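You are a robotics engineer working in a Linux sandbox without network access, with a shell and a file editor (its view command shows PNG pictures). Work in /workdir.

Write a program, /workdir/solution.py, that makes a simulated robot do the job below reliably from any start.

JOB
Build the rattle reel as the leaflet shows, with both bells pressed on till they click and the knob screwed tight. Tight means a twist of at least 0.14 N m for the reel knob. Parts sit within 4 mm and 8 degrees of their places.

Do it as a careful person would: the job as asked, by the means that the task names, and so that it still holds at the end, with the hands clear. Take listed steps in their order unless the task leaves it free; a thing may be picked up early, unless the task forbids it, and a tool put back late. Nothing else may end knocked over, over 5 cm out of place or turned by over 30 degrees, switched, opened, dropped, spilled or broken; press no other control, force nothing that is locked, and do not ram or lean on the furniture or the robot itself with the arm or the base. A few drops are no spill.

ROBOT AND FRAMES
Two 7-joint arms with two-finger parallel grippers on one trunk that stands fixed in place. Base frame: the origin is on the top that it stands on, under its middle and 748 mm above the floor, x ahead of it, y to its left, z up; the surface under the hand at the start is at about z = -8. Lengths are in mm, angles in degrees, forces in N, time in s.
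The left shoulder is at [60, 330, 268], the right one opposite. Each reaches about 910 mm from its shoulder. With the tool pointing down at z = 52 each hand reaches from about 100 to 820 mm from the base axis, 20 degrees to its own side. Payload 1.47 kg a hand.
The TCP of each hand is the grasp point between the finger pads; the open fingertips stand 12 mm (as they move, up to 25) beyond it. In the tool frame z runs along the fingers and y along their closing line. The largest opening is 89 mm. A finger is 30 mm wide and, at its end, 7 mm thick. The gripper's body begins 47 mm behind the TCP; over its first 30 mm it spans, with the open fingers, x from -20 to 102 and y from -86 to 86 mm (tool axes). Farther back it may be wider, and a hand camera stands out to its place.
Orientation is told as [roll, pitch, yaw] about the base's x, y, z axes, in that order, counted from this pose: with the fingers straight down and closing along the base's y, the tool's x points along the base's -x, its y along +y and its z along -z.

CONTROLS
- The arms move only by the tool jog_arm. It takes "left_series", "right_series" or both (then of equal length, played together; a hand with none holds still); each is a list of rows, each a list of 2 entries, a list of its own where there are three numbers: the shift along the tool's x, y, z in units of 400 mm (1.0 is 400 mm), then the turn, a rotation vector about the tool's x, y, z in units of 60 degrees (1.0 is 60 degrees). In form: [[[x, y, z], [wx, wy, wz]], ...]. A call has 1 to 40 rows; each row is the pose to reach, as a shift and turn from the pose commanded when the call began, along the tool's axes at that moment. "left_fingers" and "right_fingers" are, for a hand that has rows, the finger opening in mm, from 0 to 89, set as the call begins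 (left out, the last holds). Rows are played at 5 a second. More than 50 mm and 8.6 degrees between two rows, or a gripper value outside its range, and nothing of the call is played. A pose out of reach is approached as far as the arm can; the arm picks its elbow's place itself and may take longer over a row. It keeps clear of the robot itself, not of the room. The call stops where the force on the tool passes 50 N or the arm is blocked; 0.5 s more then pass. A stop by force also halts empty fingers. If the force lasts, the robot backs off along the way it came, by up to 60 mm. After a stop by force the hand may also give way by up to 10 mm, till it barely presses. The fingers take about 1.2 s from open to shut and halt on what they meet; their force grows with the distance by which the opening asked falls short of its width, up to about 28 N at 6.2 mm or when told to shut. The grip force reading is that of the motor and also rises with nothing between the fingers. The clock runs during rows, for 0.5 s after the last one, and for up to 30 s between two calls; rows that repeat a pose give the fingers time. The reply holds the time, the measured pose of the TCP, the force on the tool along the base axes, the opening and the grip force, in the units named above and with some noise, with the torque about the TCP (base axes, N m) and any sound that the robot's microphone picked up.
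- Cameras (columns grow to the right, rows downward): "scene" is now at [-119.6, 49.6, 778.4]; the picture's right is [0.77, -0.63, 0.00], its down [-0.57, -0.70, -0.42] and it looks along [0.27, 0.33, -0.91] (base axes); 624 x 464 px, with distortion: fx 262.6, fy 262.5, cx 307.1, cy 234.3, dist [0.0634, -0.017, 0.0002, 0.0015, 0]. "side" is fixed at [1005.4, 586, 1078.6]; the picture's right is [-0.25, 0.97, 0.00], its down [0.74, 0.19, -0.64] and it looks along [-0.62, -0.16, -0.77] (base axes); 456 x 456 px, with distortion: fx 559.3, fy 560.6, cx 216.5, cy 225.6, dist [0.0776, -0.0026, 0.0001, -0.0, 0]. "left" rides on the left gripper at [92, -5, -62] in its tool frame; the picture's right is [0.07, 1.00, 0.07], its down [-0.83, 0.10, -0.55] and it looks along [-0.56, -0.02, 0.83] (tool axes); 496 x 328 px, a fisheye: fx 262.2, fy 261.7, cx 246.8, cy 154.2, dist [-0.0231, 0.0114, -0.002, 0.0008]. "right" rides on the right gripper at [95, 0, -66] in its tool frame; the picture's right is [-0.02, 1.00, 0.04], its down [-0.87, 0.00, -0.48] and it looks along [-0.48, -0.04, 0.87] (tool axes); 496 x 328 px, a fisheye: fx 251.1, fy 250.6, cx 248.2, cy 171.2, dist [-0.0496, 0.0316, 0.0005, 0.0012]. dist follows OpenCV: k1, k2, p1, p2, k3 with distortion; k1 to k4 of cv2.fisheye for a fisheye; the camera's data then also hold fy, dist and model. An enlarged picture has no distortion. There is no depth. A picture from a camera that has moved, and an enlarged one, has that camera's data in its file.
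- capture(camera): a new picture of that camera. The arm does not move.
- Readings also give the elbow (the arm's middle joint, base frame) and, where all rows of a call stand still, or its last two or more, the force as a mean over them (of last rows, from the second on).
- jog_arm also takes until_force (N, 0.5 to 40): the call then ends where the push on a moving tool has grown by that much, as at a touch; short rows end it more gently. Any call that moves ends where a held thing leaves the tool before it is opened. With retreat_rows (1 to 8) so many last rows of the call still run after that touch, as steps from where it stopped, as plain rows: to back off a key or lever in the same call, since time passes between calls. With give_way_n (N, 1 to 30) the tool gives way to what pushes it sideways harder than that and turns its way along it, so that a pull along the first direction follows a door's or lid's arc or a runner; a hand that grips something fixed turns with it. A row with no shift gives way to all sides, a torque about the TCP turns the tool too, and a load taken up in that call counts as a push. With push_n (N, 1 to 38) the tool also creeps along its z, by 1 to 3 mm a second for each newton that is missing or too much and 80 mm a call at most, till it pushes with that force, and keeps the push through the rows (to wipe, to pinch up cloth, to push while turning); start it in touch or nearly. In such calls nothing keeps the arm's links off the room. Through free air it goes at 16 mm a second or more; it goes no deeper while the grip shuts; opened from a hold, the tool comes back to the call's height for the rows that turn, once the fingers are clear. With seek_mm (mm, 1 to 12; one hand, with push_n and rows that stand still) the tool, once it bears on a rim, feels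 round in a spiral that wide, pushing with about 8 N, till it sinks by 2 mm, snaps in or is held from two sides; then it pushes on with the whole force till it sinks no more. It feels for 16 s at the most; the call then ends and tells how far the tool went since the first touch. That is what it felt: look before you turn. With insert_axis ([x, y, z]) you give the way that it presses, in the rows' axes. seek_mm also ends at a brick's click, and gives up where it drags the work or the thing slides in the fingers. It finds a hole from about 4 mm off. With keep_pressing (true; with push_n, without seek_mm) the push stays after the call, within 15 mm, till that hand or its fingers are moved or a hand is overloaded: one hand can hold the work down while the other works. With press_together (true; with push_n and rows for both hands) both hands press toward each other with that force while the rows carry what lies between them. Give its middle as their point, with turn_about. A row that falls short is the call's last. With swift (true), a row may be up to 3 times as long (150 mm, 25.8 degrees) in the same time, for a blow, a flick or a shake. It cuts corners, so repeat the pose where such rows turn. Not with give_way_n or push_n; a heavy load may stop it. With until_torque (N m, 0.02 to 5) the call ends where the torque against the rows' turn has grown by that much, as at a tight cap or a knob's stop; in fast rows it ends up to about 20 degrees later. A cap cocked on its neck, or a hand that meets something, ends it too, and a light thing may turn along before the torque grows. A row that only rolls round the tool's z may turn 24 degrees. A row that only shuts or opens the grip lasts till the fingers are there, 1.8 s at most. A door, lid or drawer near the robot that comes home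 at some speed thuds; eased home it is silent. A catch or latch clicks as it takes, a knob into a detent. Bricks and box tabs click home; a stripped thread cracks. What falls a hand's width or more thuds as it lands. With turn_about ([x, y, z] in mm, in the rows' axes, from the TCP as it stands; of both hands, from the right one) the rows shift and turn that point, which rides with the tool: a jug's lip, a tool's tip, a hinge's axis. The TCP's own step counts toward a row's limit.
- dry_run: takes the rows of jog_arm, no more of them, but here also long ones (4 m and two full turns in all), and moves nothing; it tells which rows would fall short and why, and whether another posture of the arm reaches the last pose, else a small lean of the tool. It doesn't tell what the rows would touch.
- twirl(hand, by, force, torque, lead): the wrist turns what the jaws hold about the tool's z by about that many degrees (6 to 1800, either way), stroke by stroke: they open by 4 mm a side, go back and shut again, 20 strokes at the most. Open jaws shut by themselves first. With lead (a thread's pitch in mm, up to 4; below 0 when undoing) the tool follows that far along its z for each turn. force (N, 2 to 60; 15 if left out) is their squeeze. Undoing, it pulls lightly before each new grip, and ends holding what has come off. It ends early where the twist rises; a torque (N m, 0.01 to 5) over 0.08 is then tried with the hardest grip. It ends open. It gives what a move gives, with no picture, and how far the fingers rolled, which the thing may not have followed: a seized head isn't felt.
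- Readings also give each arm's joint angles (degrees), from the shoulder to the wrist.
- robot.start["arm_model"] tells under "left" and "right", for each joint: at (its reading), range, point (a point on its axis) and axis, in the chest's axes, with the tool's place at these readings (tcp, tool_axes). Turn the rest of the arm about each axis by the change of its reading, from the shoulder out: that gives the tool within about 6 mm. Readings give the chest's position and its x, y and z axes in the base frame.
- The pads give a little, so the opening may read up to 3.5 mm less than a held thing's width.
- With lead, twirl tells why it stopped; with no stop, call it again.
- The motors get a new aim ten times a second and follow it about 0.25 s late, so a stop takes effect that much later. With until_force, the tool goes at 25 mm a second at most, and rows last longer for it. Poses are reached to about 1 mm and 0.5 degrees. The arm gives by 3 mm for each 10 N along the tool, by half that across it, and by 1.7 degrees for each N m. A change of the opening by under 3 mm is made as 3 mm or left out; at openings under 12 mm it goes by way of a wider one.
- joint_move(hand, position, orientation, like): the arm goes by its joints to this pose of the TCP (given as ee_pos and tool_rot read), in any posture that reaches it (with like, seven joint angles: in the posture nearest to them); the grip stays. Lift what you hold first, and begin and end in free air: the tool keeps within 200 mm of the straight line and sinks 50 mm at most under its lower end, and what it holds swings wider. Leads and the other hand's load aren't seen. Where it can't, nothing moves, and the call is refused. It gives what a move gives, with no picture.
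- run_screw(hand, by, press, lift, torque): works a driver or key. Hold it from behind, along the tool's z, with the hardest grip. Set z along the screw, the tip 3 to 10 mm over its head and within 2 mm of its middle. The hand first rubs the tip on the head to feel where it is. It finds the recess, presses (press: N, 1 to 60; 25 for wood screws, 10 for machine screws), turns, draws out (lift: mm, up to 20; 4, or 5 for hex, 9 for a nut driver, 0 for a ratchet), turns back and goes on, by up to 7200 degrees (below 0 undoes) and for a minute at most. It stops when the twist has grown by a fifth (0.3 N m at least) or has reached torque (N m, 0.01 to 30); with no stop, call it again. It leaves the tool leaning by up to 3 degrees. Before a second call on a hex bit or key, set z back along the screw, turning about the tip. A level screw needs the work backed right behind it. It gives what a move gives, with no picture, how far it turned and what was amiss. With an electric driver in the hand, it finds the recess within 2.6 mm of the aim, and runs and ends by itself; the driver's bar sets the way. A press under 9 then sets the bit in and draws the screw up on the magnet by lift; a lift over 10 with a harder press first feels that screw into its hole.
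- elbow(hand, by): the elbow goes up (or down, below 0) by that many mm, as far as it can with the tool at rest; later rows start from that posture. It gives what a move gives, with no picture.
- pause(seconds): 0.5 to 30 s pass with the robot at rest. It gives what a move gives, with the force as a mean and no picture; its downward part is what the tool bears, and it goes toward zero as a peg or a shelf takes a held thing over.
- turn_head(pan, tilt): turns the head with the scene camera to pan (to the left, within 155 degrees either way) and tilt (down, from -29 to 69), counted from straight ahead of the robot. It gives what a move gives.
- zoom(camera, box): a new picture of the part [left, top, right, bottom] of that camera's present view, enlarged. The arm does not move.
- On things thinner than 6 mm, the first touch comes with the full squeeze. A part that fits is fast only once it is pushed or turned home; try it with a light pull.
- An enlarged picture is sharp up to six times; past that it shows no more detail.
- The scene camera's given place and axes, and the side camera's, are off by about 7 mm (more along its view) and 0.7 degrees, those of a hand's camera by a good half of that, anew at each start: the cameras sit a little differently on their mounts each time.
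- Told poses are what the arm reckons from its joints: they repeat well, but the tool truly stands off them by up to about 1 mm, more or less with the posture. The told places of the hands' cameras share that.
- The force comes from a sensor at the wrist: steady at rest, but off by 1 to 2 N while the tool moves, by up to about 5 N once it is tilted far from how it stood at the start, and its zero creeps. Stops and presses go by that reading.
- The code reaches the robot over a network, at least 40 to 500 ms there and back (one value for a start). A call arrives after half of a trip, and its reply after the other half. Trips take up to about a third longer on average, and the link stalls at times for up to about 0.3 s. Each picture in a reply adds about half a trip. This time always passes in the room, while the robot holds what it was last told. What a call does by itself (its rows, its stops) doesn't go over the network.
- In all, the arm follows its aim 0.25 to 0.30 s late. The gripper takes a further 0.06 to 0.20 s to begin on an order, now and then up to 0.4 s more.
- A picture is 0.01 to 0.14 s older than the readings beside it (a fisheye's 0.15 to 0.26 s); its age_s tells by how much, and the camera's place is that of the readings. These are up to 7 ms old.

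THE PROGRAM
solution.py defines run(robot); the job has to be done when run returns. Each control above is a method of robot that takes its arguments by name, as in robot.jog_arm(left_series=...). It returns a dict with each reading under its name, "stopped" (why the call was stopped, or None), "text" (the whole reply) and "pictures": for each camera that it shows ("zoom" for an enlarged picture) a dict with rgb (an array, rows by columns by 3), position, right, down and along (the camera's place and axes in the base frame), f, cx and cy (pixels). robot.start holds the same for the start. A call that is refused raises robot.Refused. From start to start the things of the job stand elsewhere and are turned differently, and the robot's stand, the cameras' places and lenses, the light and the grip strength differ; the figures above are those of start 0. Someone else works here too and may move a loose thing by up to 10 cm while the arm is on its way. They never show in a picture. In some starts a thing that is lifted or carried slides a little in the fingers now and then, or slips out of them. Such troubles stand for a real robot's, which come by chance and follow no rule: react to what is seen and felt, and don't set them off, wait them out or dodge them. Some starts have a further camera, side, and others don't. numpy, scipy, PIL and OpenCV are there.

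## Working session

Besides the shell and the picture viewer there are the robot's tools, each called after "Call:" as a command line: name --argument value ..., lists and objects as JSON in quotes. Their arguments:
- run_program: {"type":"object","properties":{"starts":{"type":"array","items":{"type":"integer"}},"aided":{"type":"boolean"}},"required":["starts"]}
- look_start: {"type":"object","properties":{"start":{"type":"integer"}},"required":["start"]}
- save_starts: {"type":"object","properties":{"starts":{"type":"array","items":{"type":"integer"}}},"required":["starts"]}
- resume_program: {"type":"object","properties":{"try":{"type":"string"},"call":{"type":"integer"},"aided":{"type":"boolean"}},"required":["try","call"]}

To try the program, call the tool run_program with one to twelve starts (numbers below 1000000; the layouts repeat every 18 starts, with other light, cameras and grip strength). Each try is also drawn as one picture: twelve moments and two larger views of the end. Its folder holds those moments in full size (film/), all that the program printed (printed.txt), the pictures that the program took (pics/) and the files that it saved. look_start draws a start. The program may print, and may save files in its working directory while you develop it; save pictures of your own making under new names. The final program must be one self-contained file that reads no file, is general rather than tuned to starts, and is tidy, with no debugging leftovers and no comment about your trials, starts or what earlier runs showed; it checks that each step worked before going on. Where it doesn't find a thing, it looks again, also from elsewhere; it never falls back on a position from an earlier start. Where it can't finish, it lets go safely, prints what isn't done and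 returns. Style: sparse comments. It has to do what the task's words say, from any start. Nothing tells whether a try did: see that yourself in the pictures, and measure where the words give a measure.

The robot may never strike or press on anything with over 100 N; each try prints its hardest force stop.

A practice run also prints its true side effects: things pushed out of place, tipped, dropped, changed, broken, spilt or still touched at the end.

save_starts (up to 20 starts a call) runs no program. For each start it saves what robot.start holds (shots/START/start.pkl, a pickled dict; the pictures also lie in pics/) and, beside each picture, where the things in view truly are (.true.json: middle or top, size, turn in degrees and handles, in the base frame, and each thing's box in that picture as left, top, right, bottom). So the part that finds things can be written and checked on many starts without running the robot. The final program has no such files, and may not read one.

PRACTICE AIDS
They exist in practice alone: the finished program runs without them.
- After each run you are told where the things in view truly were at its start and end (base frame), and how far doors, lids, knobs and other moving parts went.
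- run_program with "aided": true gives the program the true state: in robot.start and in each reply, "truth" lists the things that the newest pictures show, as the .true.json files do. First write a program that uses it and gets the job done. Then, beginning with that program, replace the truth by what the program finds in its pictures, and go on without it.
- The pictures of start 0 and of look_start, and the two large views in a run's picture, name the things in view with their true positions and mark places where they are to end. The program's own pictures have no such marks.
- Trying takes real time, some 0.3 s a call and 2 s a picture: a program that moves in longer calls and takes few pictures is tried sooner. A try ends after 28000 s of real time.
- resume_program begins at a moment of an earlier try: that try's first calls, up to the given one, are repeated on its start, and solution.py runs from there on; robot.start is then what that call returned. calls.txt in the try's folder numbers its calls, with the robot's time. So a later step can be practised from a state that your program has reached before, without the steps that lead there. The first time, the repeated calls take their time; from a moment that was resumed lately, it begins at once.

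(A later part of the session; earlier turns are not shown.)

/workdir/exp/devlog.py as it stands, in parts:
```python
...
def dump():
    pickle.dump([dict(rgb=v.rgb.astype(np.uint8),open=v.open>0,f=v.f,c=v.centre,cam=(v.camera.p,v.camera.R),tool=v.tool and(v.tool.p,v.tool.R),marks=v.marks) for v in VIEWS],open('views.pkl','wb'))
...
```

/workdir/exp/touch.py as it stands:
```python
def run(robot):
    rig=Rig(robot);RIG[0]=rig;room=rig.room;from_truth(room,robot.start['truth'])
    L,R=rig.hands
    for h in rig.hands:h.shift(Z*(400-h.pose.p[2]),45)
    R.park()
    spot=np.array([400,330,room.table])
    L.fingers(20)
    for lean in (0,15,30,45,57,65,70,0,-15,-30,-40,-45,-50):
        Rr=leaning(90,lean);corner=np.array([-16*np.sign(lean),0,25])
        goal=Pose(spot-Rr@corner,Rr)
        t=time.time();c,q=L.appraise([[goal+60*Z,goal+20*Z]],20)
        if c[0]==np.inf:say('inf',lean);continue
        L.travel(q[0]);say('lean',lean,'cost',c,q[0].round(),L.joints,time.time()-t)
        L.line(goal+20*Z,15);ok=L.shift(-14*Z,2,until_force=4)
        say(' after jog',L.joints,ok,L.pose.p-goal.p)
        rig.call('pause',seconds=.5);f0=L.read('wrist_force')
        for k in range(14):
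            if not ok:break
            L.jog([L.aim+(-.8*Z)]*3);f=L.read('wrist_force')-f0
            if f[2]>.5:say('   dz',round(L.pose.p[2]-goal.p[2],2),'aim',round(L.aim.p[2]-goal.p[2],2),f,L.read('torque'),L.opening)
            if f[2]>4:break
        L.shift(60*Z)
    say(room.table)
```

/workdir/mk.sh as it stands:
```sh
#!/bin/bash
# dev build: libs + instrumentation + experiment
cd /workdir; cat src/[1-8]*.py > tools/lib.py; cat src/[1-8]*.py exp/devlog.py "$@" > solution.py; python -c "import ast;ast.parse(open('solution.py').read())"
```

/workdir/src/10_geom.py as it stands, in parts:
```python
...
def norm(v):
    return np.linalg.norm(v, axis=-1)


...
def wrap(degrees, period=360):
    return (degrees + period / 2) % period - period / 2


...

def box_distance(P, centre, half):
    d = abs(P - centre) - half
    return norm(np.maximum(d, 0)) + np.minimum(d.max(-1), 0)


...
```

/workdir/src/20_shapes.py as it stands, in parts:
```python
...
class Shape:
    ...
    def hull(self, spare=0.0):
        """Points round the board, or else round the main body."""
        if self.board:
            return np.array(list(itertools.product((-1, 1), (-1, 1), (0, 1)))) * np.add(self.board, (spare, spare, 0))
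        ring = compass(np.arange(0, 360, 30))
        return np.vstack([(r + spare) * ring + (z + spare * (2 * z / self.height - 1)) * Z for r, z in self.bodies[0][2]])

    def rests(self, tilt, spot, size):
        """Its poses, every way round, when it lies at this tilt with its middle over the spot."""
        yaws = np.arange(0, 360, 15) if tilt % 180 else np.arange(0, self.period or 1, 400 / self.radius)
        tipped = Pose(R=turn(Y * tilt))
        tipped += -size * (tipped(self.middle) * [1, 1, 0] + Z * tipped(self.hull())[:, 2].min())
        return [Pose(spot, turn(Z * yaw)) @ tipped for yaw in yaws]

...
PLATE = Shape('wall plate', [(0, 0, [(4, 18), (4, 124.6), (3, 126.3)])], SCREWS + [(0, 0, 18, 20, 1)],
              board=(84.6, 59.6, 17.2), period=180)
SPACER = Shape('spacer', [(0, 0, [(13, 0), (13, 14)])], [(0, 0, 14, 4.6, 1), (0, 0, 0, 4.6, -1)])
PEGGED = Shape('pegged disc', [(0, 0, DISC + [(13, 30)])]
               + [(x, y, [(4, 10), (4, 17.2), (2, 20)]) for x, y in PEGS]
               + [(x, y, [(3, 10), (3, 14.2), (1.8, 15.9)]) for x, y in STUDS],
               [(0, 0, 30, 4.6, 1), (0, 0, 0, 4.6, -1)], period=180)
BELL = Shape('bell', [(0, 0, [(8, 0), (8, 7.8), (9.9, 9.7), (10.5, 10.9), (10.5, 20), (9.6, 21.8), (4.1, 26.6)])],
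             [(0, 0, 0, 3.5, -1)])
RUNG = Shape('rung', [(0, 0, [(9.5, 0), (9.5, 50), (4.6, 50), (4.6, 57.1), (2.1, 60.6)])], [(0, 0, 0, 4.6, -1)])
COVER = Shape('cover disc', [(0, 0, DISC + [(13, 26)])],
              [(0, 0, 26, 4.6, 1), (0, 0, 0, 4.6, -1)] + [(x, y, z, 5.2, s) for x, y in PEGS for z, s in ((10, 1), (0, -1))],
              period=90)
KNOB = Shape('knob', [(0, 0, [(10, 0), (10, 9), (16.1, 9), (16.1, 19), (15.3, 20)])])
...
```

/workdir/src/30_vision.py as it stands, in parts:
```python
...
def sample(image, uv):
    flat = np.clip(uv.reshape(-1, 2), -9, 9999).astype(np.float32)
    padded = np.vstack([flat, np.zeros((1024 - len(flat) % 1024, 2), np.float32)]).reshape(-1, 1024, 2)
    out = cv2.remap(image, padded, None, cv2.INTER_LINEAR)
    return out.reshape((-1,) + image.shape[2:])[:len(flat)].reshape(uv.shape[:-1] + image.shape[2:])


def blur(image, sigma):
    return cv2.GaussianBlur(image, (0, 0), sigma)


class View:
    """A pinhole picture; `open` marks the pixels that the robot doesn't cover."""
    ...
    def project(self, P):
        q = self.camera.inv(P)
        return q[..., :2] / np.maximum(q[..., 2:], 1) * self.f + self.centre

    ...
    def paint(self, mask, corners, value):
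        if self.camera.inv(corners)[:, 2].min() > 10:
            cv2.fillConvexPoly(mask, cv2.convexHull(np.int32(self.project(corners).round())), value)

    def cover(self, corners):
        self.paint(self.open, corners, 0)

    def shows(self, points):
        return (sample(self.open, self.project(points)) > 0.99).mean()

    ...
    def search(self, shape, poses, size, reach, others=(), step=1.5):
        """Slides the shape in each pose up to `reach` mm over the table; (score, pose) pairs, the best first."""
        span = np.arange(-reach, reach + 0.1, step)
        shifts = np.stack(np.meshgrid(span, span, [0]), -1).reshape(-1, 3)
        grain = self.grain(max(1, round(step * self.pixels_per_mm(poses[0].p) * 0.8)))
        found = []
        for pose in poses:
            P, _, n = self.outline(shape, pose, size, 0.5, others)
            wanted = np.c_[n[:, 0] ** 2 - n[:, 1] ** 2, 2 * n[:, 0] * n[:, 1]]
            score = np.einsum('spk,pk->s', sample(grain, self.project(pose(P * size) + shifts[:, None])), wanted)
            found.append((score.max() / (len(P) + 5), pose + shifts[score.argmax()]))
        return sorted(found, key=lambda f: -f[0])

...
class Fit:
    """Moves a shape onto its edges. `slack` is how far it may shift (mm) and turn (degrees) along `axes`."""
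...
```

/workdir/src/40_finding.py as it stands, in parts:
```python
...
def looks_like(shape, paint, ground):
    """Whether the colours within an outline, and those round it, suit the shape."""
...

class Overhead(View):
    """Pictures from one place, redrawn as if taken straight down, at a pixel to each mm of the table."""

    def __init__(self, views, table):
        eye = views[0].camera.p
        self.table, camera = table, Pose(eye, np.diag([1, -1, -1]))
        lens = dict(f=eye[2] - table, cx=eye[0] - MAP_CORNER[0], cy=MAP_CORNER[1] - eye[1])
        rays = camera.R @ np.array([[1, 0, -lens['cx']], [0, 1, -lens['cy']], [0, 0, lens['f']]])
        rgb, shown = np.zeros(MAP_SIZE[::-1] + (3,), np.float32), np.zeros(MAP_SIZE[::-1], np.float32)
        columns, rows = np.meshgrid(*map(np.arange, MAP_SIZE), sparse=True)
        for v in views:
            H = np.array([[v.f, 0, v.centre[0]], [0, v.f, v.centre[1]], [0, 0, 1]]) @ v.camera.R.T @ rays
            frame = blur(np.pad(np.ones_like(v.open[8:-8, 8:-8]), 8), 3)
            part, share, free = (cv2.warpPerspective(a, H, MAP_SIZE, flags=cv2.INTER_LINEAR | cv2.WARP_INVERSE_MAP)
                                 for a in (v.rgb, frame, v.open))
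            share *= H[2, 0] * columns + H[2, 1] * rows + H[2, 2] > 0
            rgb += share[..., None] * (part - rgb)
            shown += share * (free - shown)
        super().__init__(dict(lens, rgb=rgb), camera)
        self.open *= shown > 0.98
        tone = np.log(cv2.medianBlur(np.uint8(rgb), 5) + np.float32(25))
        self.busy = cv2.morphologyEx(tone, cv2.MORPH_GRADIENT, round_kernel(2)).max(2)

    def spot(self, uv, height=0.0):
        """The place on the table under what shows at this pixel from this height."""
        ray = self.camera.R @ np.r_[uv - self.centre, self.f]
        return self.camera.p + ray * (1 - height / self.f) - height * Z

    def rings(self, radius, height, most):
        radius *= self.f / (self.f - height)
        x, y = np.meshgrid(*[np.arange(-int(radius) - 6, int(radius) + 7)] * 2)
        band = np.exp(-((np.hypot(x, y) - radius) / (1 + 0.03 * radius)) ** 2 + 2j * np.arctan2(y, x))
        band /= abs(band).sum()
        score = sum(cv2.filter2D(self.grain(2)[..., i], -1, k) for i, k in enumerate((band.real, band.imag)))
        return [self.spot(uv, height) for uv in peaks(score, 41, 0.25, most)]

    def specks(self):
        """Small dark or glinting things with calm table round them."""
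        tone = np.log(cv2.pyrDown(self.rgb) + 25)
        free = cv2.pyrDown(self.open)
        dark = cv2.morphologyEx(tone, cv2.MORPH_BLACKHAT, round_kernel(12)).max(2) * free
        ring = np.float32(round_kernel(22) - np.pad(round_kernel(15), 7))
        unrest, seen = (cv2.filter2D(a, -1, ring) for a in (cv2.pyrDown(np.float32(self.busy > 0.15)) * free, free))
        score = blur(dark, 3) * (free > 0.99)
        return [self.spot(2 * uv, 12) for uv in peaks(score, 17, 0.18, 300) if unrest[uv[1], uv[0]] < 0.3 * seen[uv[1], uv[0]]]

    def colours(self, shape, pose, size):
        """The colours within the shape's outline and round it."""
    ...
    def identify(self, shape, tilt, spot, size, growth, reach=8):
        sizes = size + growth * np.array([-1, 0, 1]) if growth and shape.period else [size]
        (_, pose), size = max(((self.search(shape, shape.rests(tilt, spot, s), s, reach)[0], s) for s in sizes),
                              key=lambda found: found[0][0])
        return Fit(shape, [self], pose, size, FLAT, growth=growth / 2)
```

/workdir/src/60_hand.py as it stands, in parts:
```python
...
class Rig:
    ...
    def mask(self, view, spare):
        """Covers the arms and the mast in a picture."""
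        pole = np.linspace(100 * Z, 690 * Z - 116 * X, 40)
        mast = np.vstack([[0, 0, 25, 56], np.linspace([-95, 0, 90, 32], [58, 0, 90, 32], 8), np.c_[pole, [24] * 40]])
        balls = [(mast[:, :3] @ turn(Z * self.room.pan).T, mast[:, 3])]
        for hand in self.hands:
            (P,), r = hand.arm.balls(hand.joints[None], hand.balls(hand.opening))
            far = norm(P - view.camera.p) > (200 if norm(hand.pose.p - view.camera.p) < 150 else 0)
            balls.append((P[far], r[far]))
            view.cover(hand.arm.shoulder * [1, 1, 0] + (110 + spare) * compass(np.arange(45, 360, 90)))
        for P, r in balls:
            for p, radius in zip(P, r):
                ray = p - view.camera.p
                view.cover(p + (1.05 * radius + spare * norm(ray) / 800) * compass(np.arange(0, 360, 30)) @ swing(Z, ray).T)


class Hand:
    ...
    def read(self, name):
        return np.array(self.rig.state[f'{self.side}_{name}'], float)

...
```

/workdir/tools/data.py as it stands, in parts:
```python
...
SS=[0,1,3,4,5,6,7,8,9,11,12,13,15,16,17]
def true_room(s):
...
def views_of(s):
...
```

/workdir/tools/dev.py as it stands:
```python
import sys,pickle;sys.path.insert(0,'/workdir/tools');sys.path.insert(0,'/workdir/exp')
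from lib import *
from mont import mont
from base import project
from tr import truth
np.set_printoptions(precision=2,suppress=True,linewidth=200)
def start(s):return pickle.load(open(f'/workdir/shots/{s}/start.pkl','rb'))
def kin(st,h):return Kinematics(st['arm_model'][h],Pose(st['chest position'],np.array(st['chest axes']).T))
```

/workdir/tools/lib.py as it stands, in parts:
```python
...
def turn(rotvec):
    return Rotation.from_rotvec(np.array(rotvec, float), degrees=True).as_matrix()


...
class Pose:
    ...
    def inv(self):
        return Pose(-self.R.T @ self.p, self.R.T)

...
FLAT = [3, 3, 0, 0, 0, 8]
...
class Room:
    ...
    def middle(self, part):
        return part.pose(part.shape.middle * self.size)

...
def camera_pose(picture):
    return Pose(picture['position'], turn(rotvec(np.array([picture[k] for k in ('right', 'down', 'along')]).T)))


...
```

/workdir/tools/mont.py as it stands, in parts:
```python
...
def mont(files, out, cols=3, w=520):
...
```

View /tmp/a.png

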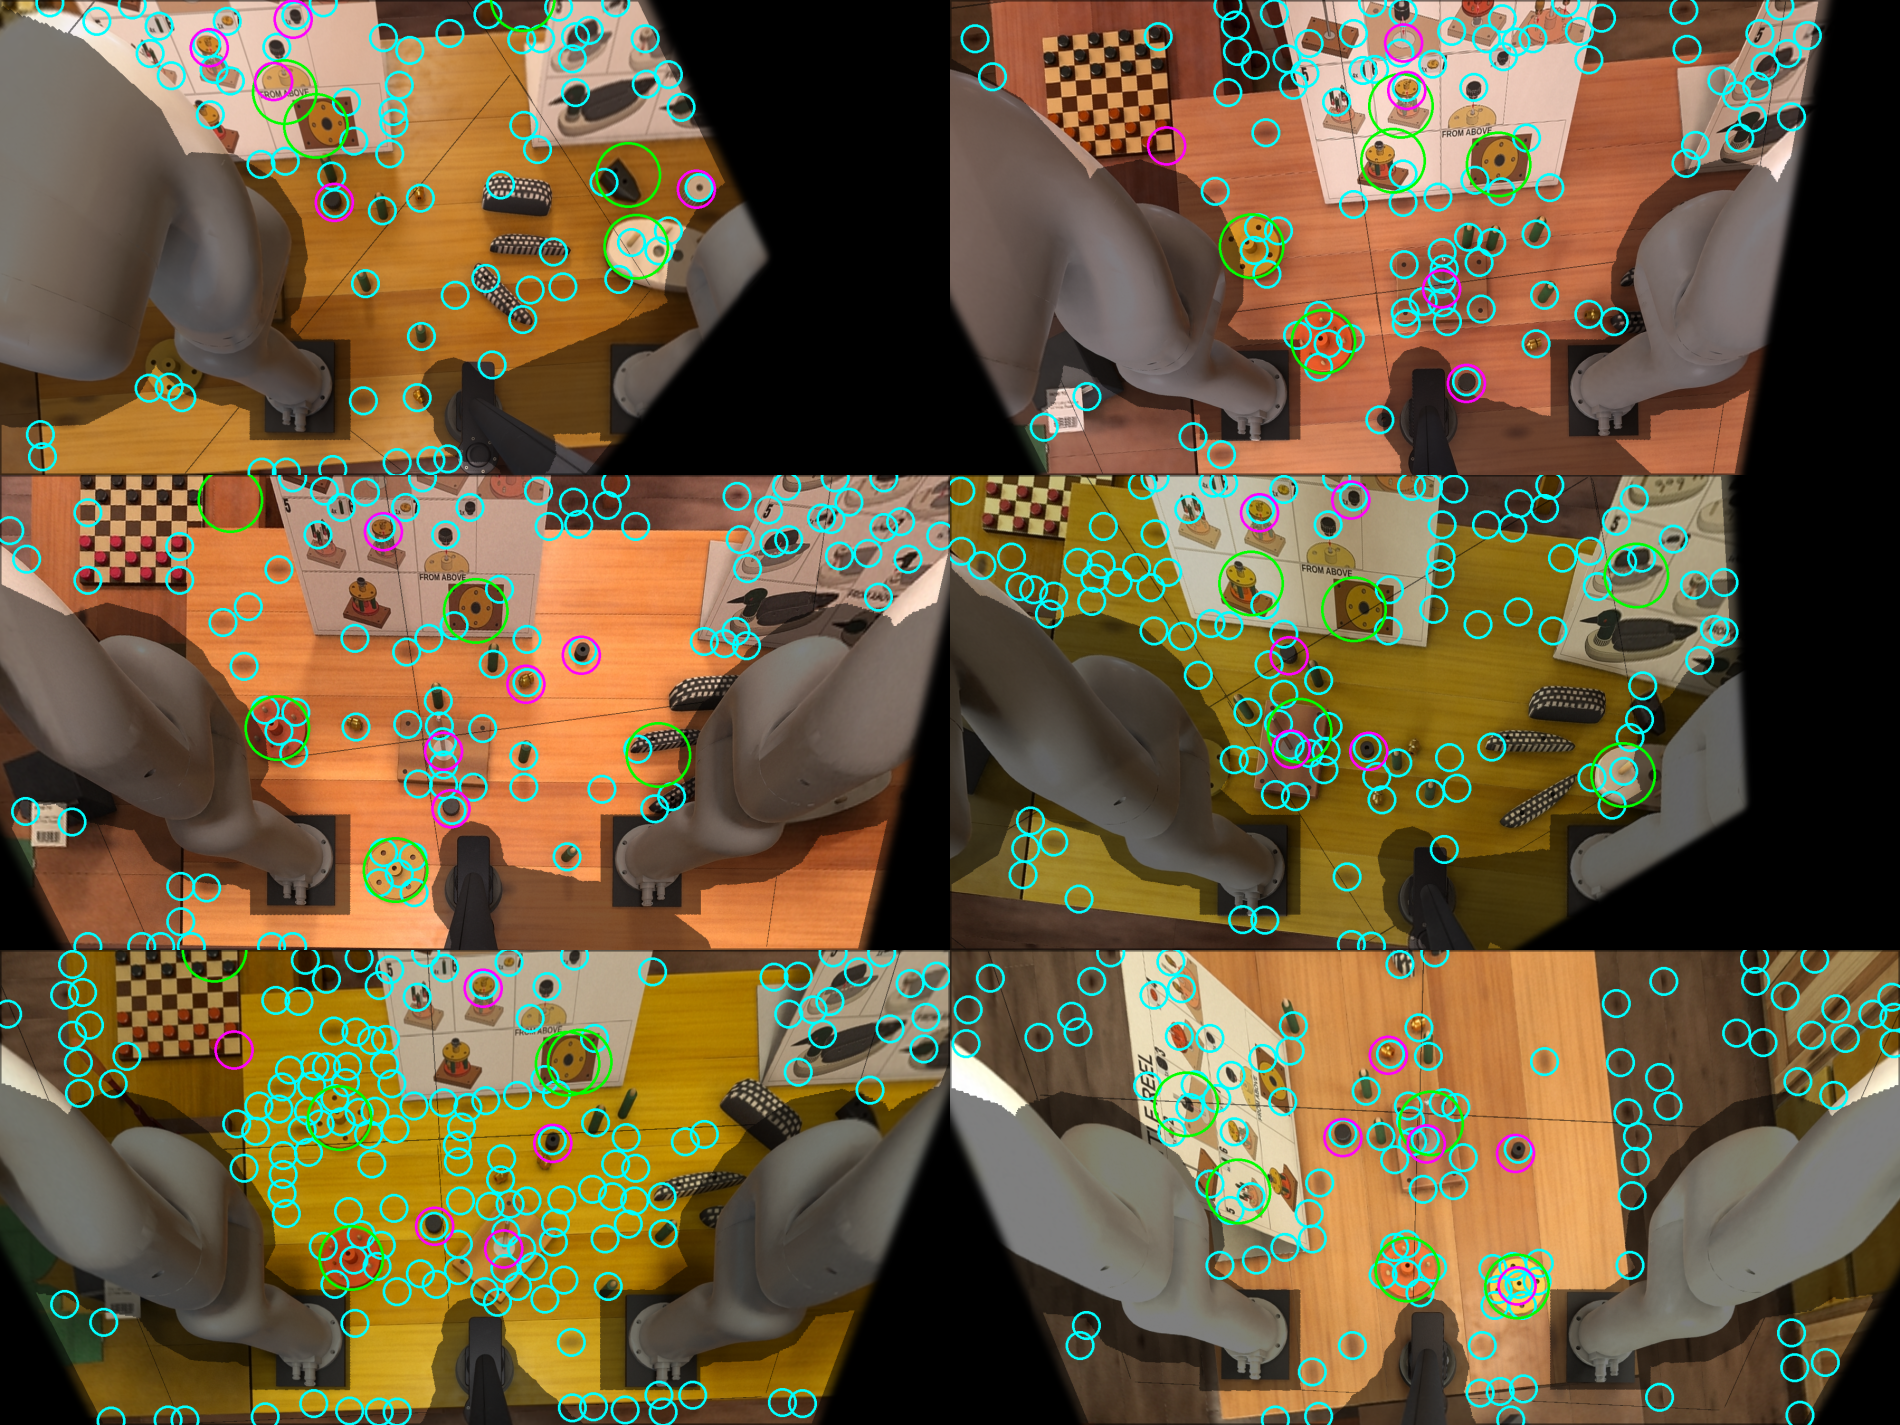

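```bash
cd /workdir && python - <<'E'
s=open('src/40_finding.py').read()
s=s.replace("shown > 0.98","shown > 0.8")
s=s.replace('''        tone = np.log(cv2.pyrDown(self.rgb) + 25)
''','''        tone = np.log(cv2.pyrDown(self.rgb[..., :2]) + 25)
''').replace('''        score = blur(dark, 3) * (free > 0.99)
''','''        score = blur(dark, 3) * (free > 0.99) * (blur(cv2.pyrDown(self.busy), 5) > 0.1)
''')
s=s.replace('''class Overhead(View):''','''def leaflet_points(across, up):
    """Points of a leaflet's face, given from the middle of its foot; it leans back by 30 degrees."""
    across, up = (a.ravel() for a in np.meshgrid(across, up))
    return np.c_[across, 0.5 * up, 0.866 * up]


def find_leaflets(view, table):
    """The poses of the standing leaflets: printed, colourless faces with table in front of them."""
    rgb = cv2.medianBlur(np.uint8(view.rgb), 5) + np.float32(10)
    pale = rgb[..., 2] / rgb[..., :2].max(2)
    wood = view.project(np.mgrid[150:500:20, -150:150:20, 0:1].reshape(3, -1).T)
    paper = np.minimum((pale - np.median(sample(pale, wood)) - 0.1) / 0.1, (pale - 0.55) / 0.1)
    paper = np.minimum(paper, (rgb[..., 2] / np.percentile(rgb[..., 2], 88) - 0.6) / 0.1).clip(-1, 1) * view.open
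    face = leaflet_points(np.linspace(-195, 195, 9), np.linspace(12, 280, 6))
    rim = np.vstack([leaflet_points(np.linspace(-195, 195, 12), [-16]), leaflet_points([-228, 228], np.linspace(12, 280, 6))])
    points = np.vstack([face, rim])
    weights = np.r_[np.where(face[:, 2] < 20, 2.0, 1.0), [-1.5] * len(rim)]
    weights /= abs(weights).sum()
    shifts = np.mgrid[0:1000:25, -1000:1001:25, 0:1].reshape(3, -1).T + table * Z
    leaflets = []
    for _ in range(2):
        best = (0, Pose())
        for sigma, yaws, moves in [(5, range(-200, 21, 8), shifts)] + [
                (1 + k, np.arange(-6, 6.1) * k, np.mgrid[-6:7, -6:7, 0:1].reshape(3, -1).T * 5 * k) for k in (1.2, 0.4)]:
            soft, begin, tries = blur(paper, sigma), best[1], []
            for yaw in yaws:
                pose = begin @ Pose(R=turn(Z * yaw))
                score = sample(soft, view.project(pose(points) + moves[:, None])) @ weights
                tries.append((score.max(), pose + moves[score.argmax()]))
            best = max(tries, key=lambda t: t[0])
        if best[0] > 0.25:
            leaflets.append(best[1])
            best[1].score = best[0]
            view.paint(paper, best[1](leaflet_points([-260, 260], [-40, 350])), -1)
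    return leaflets


class Overhead(View):''')
open('src/40_finding.py','w').write(s)
s=open('src/60_hand.py').read()
s=s.replace("690 * Z - 116 * X, 40)","480 * Z - 75 * X, 20)").replace("[24] * 40","[24] * 20")
open('src/60_hand.py','w').write(s)
E
./mk.sh exp/touch.py; cat > /tmp/t.py <<'E'
import sys,time;sys.path.insert(0,'/workdir/tools')
from data import *
ims=[]
for s in SS:
    v=views_of(s)[0][0];t=time.time();Ls=find_leaflets(v,-5);T=true_room(s).leaflets[0]
    print(s,round(time.time()-t,1),[((T.inv@l).p[:2].round(),round((T.inv@l).yaw,1),round(l.score,2)) for l in Ls])
    im=(v.rgb*(.5+.5*v.open[...,None])).astype(np.uint8)[:,:,::-1].copy()
    for l in Ls:cv2.polylines(im,[np.int32(v.project(l(leaflet_points([-210,210],[0,300])[[0,1,3,2]])))],True,(255,255,0),1)
    ims.append(im[:330])
mont(ims,'/tmp/a.png',3,600)
E
python /tmp/t.py | sed 's/np.float64//g;s/array//g'
```

```text
0 0.6 [(([-1., 12.]), (-2.2), (0.58)), (([674., -16.]), (-2.2), (0.5))]
1 0.6 [(([-28.,  23.]), (-0.8), (0.61)), (([745.,  46.]), (54.8), (0.31))]
3 0.5 [(([-9., 19.]), (-0.6), (0.78)), (([654., -15.]), (-13.4), (0.39))]
4 0.5 [(([-3., -1.]), (0.0), (0.78)), (([639., 337.]), (-118.0), (0.39))]
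5 0.4 [(([-1., 14.]), (-0.6), (0.79)), (([671., 103.]), (37.8), (0.42))]
6 0.5 [(([-1., 13.]), (-1.2), (0.79)), (([672.,  15.]), (61.6), (0.29))]
7 0.5 [(([5., 2.]), (-0.2), (0.74)), (([691.,  37.]), (-3.0), (0.38))]
8 0.5 [(([-18.,   6.]), (-1.2), (0.81))]
9 0.6 [(([ 6., -7.]), (1.0), (0.67)), (([509., 181.]), (-105.0), (0.54))]
11 0.5 [(([ -7., -16.]), (-1.6), (0.72)), (([453., 100.]), (-110.8), (0.35))]
12 0.5 [(([24.,  6.]), (0.6), (0.83)), (([724., 149.]), (99.0), (0.4))]
13 0.6 [(([-4., -0.]), (-2.2), (0.73)), (([619., -34.]), (-10.6), (0.54))]
15 0.5 [(([ 8., 12.]), (-0.2), (0.77)), (([430., -14.]), (-89.4), (0.27))]
16 0.5 [(([-0.,  8.]), (0.6), (0.82)), (([675.,  71.]), (2.2), (0.58))]
17 0.5 [(([16., -9.]), (0.2), (0.67))]
```

View /tmp/a.png

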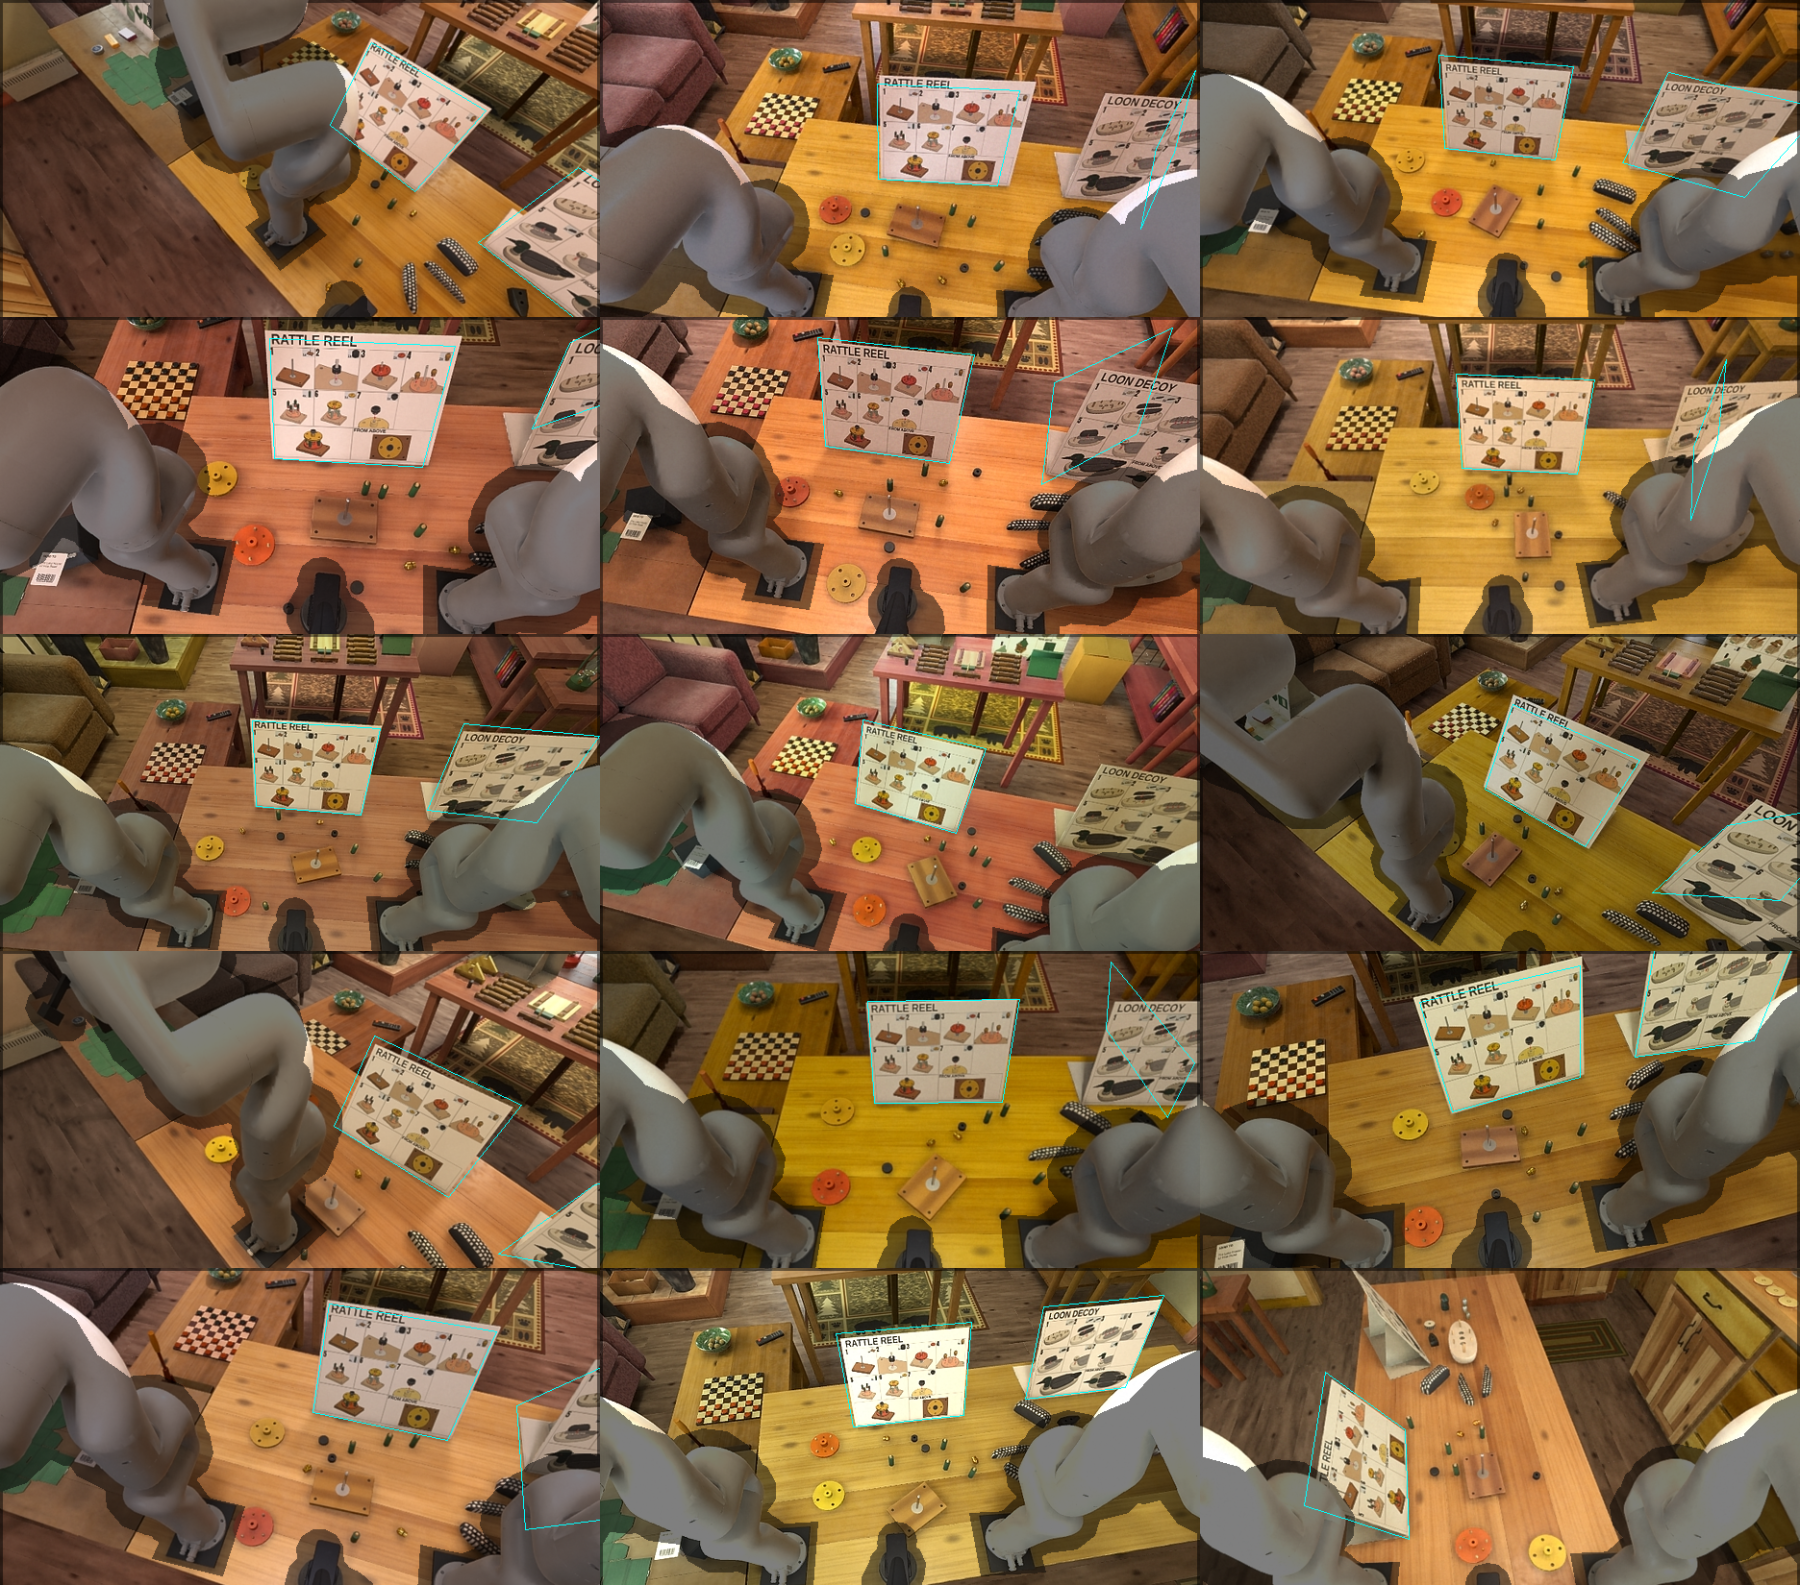

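```bash
cd /workdir && python - <<'E'
s=open('src/40_finding.py').read()
s=s.replace('''        best = (0, Pose())
        for sigma, yaws, moves in [(5, range(-200, 21, 8), shifts)] + [
                (1 + k, np.arange(-6, 6.1) * k, np.mgrid[-6:7, -6:7, 0:1].reshape(3, -1).T * 5 * k) for k in (1.2, 0.4)]:
''','''        best = (0, Pose())
        coarse = (5, [leaflets[0].yaw] if leaflets else range(-200, 21, 8), shifts)
        for sigma, yaws, moves in [coarse] + [(1 + k, np.arange(-5, 6) * k, grid(30 * k, 5 * k)) for k in (1.2, 0.4)]:
''').replace("88) - 0.6)","88) - 0.5)").replace("best[0] > 0.25","best[0] > 0.2")
s=s.replace("np.mgrid[150:500:20, -150:150:20, 0:1].reshape(3, -1).T","grid(150, 20) + 300 * X")
s+='''
'''
open('src/40_finding.py','w').write(s)
s=open('src/10_geom.py').read()
s=s.replace('''def box_distance(''','''def grid(reach, step):
    span = np.arange(-reach, reach + 0.1, step)
    return np.stack(np.meshgrid(span, span, [0]), -1).reshape(-1, 3)


def box_distance(''')
open('src/10_geom.py','w').write(s)
s=open('src/30_vision.py').read()
s=s.replace('''        span = np.arange(-reach, reach + 0.1, step)
        shifts = np.stack(np.meshgrid(span, span, [0]), -1).reshape(-1, 3)
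''','''        shifts = grid(reach, step)
''')
open('src/30_vision.py','w').write(s)
s=open('src/60_hand.py').read()
s=s.replace("(1.05 * radius + spare * norm(ray) / 800)","(1.05 * radius + spare * (0.4 + norm(ray) / 2000))")
open('src/60_hand.py','w').write(s)
E
./mk.sh exp/touch.py; cat > /tmp/t.py <<'E'
import sys,time;sys.path.insert(0,'/workdir/tools')
from data import *
from multiprocessing import Pool
cv2.setNumThreads(1)
def one(s):
    R=[];room=true_room(s);VV=views_of(s);Ls=find_leaflets(VV[0][0],-5)
    for vi,V in enumerate(VV):
        for v in V:
            for l in Ls:v.cover(l(leaflet_points([-225,225],[-5,320])))
        o=Overhead(V,-5)
        C=[(sh,0,p) for p in o.rings(52,10,5) for sh in(PEGGED,COVER)]+[(PLATE,0,p) for p in o.rings(19.4,17,5)]+[(sh,t,p) for p in o.specks() for sh,t in((SPACER,0),(KNOB,0),(RUNG,0),(BELL,94))]
        for sh,t,p in C:
            if sh is RUNG:p=o.spot(o.project(p+12*Z),26)
            f=o.identify(sh,t,p,.97,.035,reach=8 if not sh.period else 4.5);a,b=o.colours(sh,f.pose,f.size)
            if len(a)<20 or len(b)<20:continue
            m=f.pose(sh.middle);near=min(room.parts,key=lambda q:norm((room.middle(q)-m)[:2]));d=norm((room.middle(near)-m)[:2])
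            lab=near.shape.name if d<(32 if vi==0 else 16) else '-'
            R.append(dict(s=s,vi=vi,sh=sh.name,lab=lab,m=m,score=f.score,size=f.size/room.size,ok=bool(looks_like(sh,a,b)),a=np.median(a,0),b=np.median(b,0),mot=np.diff(np.percentile(np.log(a[:,1]+20),[8,92]))[0],gm=np.diff(np.percentile(np.log(b[:,1]+20),[20,80]))[0],dyaw=wrap(f.pose.yaw-near.pose.yaw,sh.period or 360),shows=o.shows(f.pose(sh.hull()))))
    return R
t=time.time()
with Pool(2) as p:R=sum(p.map(one,SS),[])
print(time.time()-t,len(R));pickle.dump(R,open('/tmp/R.pkl','wb'))
E
python /tmp/t.py; cat > /tmp/u.py <<'E'
import pickle,numpy as np
np.set_printoptions(precision=2,suppress=True,linewidth=200)
R=pickle.load(open('/tmp/R.pkl','rb'))
def show(r):print('   ',r['s'],r['vi'],r['lab'],r['m'][:2].round(),'sc %.2f sz %.2f'%(r['score'],r['size']),r['ok'],r['a'].round(),r['b'].round(),'mot %.2f gm %.2f dy %.0f sh %.1f'%(r['mot'],r['gm'],r['dyaw'],r['shows']))
for n in sorted({r['sh'] for r in R}):
    P=sorted([r for r in R if r['sh']==n==r['lab'] and r['shows']>.8],key=lambda r:r['score']);N=sorted([r for r in R if r['sh']==n!=r['lab'] and r['ok'] and r['shows']>.5],key=lambda r:-r['score'])
    print(n,len(P),np.percentile([r['score'] for r in P],[0,10,50,90]),'colour fails',sum(not r['ok'] for r in P),'yaw bad',sum(abs(r['dyaw'])>15 for r in P) if n not in('rung','knob','spacer') else '')
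    for r in P[:2]+[r for r in P if not r['ok']][:3]:show(r)
    print('  neg')
    for r in N[:3]:show(r)
E
python /tmp/u.py
```

```text
172.95561838150024 6977
bell 96 [0.19 0.36 0.44 0.64] colour fails 2 yaw bad 59
    9 0 bell [221.  89.] sc 0.19 sz 0.99 False [114.  79.   6.] [118.  84.   9.] mot 0.11 gm 0.27 dy 81 sh 1.0
    4 0 bell [ 156. -204.] sc 0.27 sz 0.98 True [141.  73.  46.] [162.  86.  59.] mot 0.57 gm 0.18 dy -125 sh 1.0
    9 0 bell [221.  89.] sc 0.19 sz 0.99 False [114.  79.   6.] [118.  84.   9.] mot 0.11 gm 0.27 dy 81 sh 1.0
    6 2 bell [ 426. -101.] sc 0.31 sz 1.05 False [90. 56. 13.] [123.  92.  40.] mot 0.33 gm 0.14 dy -172 sh 0.9
  neg
    4 1 rung [ 332. -132.] sc 0.61 sz 0.98 True [64. 64. 39.] [166. 104.  79.] mot 0.91 gm 0.23 dy 58 sh 1.0
    4 1 rung [336. -82.] sc 0.61 sz 0.97 True [63. 65. 40.] [162. 100.  76.] mot 0.85 gm 0.20 dy -111 sh 1.0
    16 0 cover disc [247. 212.] sc 0.55 sz 1.06 True [246. 215.  51.] [233. 200.  47.] mot 1.07 gm 0.10 dy 82 sh 1.0
cover disc 24 [0.63 0.68 0.78 0.83] colour fails 0 yaw bad 0
    0 1 cover disc [ 89. 566.] sc 0.63 sz 1.01 True [205. 156.  52.] [175. 108.  34.] mot 0.41 gm 0.11 dy -1 sh 0.9
    15 2 cover disc [388. 248.] sc 0.64 sz 1.02 True [150. 103.  40.] [152.  99.  55.] mot 0.49 gm 0.27 dy -1 sh 1.0
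  neg
    16 3 pegged disc [435. 231.] sc 0.52 sz 1.00 True [179. 107.  47.] [161. 134.  63.] mot 0.45 gm 0.13 dy -2 sh 0.9
    9 1 pegged disc [345. 586.] sc 0.46 sz 1.00 True [251. 164.  97.] [203. 166.  50.] mot 0.79 gm 0.25 dy 2 sh 0.9
    12 3 - [472. 254.] sc 0.37 sz 0.94 True [205. 150.  19.] [212. 160.  11.] mot 0.64 gm 0.10 dy -16 sh 0.5
knob 46 [0.41 0.67 0.78 0.82] colour fails 0 yaw bad 
    15 3 knob [392.  66.] sc 0.41 sz 1.02 True [62. 54. 48.] [183. 125.  75.] mot 0.51 gm 0.07 dy -164 sh 0.8
    16 2 knob [ 389. -123.] sc 0.56 sz 1.05 True [79. 78. 66.] [168. 140.  66.] mot 0.75 gm 0.17 dy -123 sh 1.0
  neg
    13 0 spacer [141. -10.] sc 0.51 sz 1.01 True [64. 60. 51.] [152. 105.  41.] mot 0.80 gm 0.06 dy -44 sh 0.7
    1 0 spacer [ 204. -145.] sc 0.47 sz 1.00 True [67. 55. 44.] [193. 124.  37.] mot 0.89 gm 0.07 dy -117 sh 1.0
    9 0 spacer [271. 106.] sc 0.47 sz 1.00 True [51. 44. 30.] [127.  96.  14.] mot 0.85 gm 0.09 dy -154 sh 1.0
pegged disc 30 [0.61 0.67 0.73 0.79] colour fails 1 yaw bad 9
    16 3 pegged disc [435. 231.] sc 0.61 sz 1.00 True [179. 107.  47.] [160. 133.  62.] mot 0.45 gm 0.13 dy 89 sh 0.9
    8 0 pegged disc [117. 149.] sc 0.63 sz 1.01 True [182.  80.  19.] [154.  79.  54.] mot 0.24 gm 0.26 dy 90 sh 1.0
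    9 1 pegged disc [344. 585.] sc 0.64 sz 0.99 False [251. 164.  97.] [202. 165.  50.] mot 0.78 gm 0.25 dy 0 sh 0.9
  neg
    5 0 - [ 265. -345.] sc 0.22 sz 1.00 True [176.  98.  53.] [230. 131.  67.] mot 1.01 gm 0.46 dy -57 sh 0.9
    4 0 - [536. 594.] sc 0.18 sz 0.93 True [153.  64.  34.] [153.  75.  39.] mot 1.60 gm 1.10 dy 89 sh 0.9
    0 0 - [306. -78.] sc 0.18 sz 1.01 True [146.  88.  33.] [147.  86.  30.] mot 0.75 gm 0.36 dy -83 sh 1.0
rung 141 [0.17 0.4  0.77 0.83] colour fails 2 yaw bad 
    17 0 rung [506. 105.] sc 0.17 sz 1.02 True [72. 93. 55.] [195. 130.  67.] mot 0.46 gm 0.09 dy 143 sh 1.0
    17 0 rung [639. 244.] sc 0.26 sz 1.01 True [65. 80. 47.] [199. 136.  74.] mot 0.54 gm 0.14 dy 165 sh 1.0
    15 1 rung [ 430. -110.] sc 0.77 sz 0.99 False [52. 46. 26.] [122.  79.  40.] mot 0.74 gm 0.09 dy 36 sh 1.0
    5 3 rung [425. -34.] sc 0.84 sz 0.99 False [50. 44. 23.] [203. 122.  73.] mot 0.71 gm 0.06 dy 79 sh 1.0
  neg
    16 0 - [ 344. -349.] sc 0.35 sz 1.05 True [102.  94.  54.] [182. 144.  59.] mot 1.26 gm 0.22 dy -18 sh 1.0
    12 3 spacer [ 430. -128.] sc 0.34 sz 0.99 True [71. 66. 56.] [203. 167.  68.] mot 0.57 gm 0.21 dy -75 sh 1.0
    16 3 spacer [432. -86.] sc 0.30 sz 1.06 True [64. 60. 50.] [164. 136.  61.] mot 0.45 gm 0.11 dy 23 sh 1.0
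spacer 40 [0.32 0.74 0.83 0.87] colour fails 0 yaw bad 
    16 2 spacer [436. -95.] sc 0.32 sz 1.05 True [72. 66. 43.] [168. 140.  67.] mot 1.12 gm 0.13 dy 23 sh 1.0
    12 2 spacer [ 426. -127.] sc 0.72 sz 0.97 True [88. 83. 72.] [232. 184.  54.] mot 0.56 gm 0.11 dy -75 sh 1.0
  neg
    4 3 rung [ 333. -124.] sc 0.53 sz 0.96 True [52. 56. 34.] [138.  82.  59.] mot 0.91 gm 0.22 dy 54 sh 1.0
    13 1 knob [393. -72.] sc 0.44 sz 1.02 True [50. 46. 39.] [115.  86.  48.] mot 0.23 gm 0.41 dy -16 sh 1.0
    9 0 - [ 283. -126.] sc 0.42 sz 0.98 True [62. 55. 36.] [122.  92.  11.] mot 1.29 gm 0.28 dy -41 sh 1.0
wall plate 44 [0.64 0.74 0.81 0.85] colour fails 0 yaw bad 0
    1 0 wall plate [340.   5.] sc 0.64 sz 1.00 True [154.  92.  49.] [179. 115.  34.] mot 0.31 gm 0.21 dy -1 sh 1.0
    1 2 wall plate [325.  -5.] sc 0.69 sz 1.00 True [159.  93.  52.] [192. 122.  37.] mot 0.36 gm 0.24 dy -0 sh 1.0
  neg
    6 3 spacer [ 249. -203.] sc 0.27 sz 1.02 True [158. 115.  61.] [165. 121.  64.] mot 0.62 gm 0.22 dy 19 sh 0.8
    5 3 spacer [ 447. -211.] sc 0.26 sz 0.93 True [239. 149.  96.] [242. 148.  90.] mot 0.54 gm 0.40 dy -85 sh 1.0
    8 2 cover disc [331. 207.] sc 0.25 sz 0.98 True [221. 153.  49.] [205. 114.  74.] mot 0.66 gm 0.17 dy 43 sh 0.6
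```

```bash
cd /workdir && cat > /tmp/t.py <<'E'
import sys,time;sys.path.insert(0,'/workdir/tools')
from data import *
L=pickle.load(open('runs/004_start2/log.pkl','rb'));room=true_room(2);ims=[]
for l in L:
    sh={'bell':BELL,'knob':KNOB}.get(l['tag'])
    if not sh:continue
    v=View(l['pic'],camera_pose(l['pic']));spot=np.array([293,-174,-4.]) if sh is BELL else np.array([432,35,-4.])
    t=time.time();S=v.search(sh,sh.rests(94 if sh is BELL else 0,spot,.983),.983,8,step=.6)
    F=sorted([Fit(sh,[v],p,.983,FLAT) for _,p in S[:6]],key=lambda f:-f.score)
    print(round(time.time()-t,1),[(round(float(s),2),round(p.yaw)) for s,p in S[:4]],[(round(float(f.score),2),round(f.pose.yaw)) for f in F])
    f=F[0];im=v.rgb.astype(np.uint8)[:,:,::-1].copy()
    for uv,w in zip(v.project(f.pose(f.found[0][0]*.983)),f.support):cv2.circle(im,np.int32(uv.round()),1,(255,255,0) if w>.4 else(0,0,255),-1)
    ims.append(im)
mont(ims,'/tmp/a.png',4,450)
E
python /tmp/t.py
```

```text
0.0 [(0.59, 0)] [(0.48, 0)]
0.0 [(0.69, 0)] [(0.43, 0)]
0.0 [(0.55, 0)] [(0.49, 0)]
0.1 [(0.72, 135), (0.38, -45), (0.37, -15), (0.35, 60)] [(0.72, 135), (0.36, -44), (0.27, -8), (0.25, 42), (0.24, -135), (0.19, 58)]
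0.1 [(0.74, 135), (0.38, 180), (0.37, -45), (0.36, 150)] [(0.71, 136), (0.31, -179), (0.3, 147), (0.22, 166), (0.19, -167), (0.17, -44)]
0.1 [(0.63, 135), (0.47, 120), (0.46, 150), (0.4, -45)] [(0.63, 136), (0.4, 123), (0.39, 146), (0.39, -42), (0.35, 88), (0.32, -33)]
```

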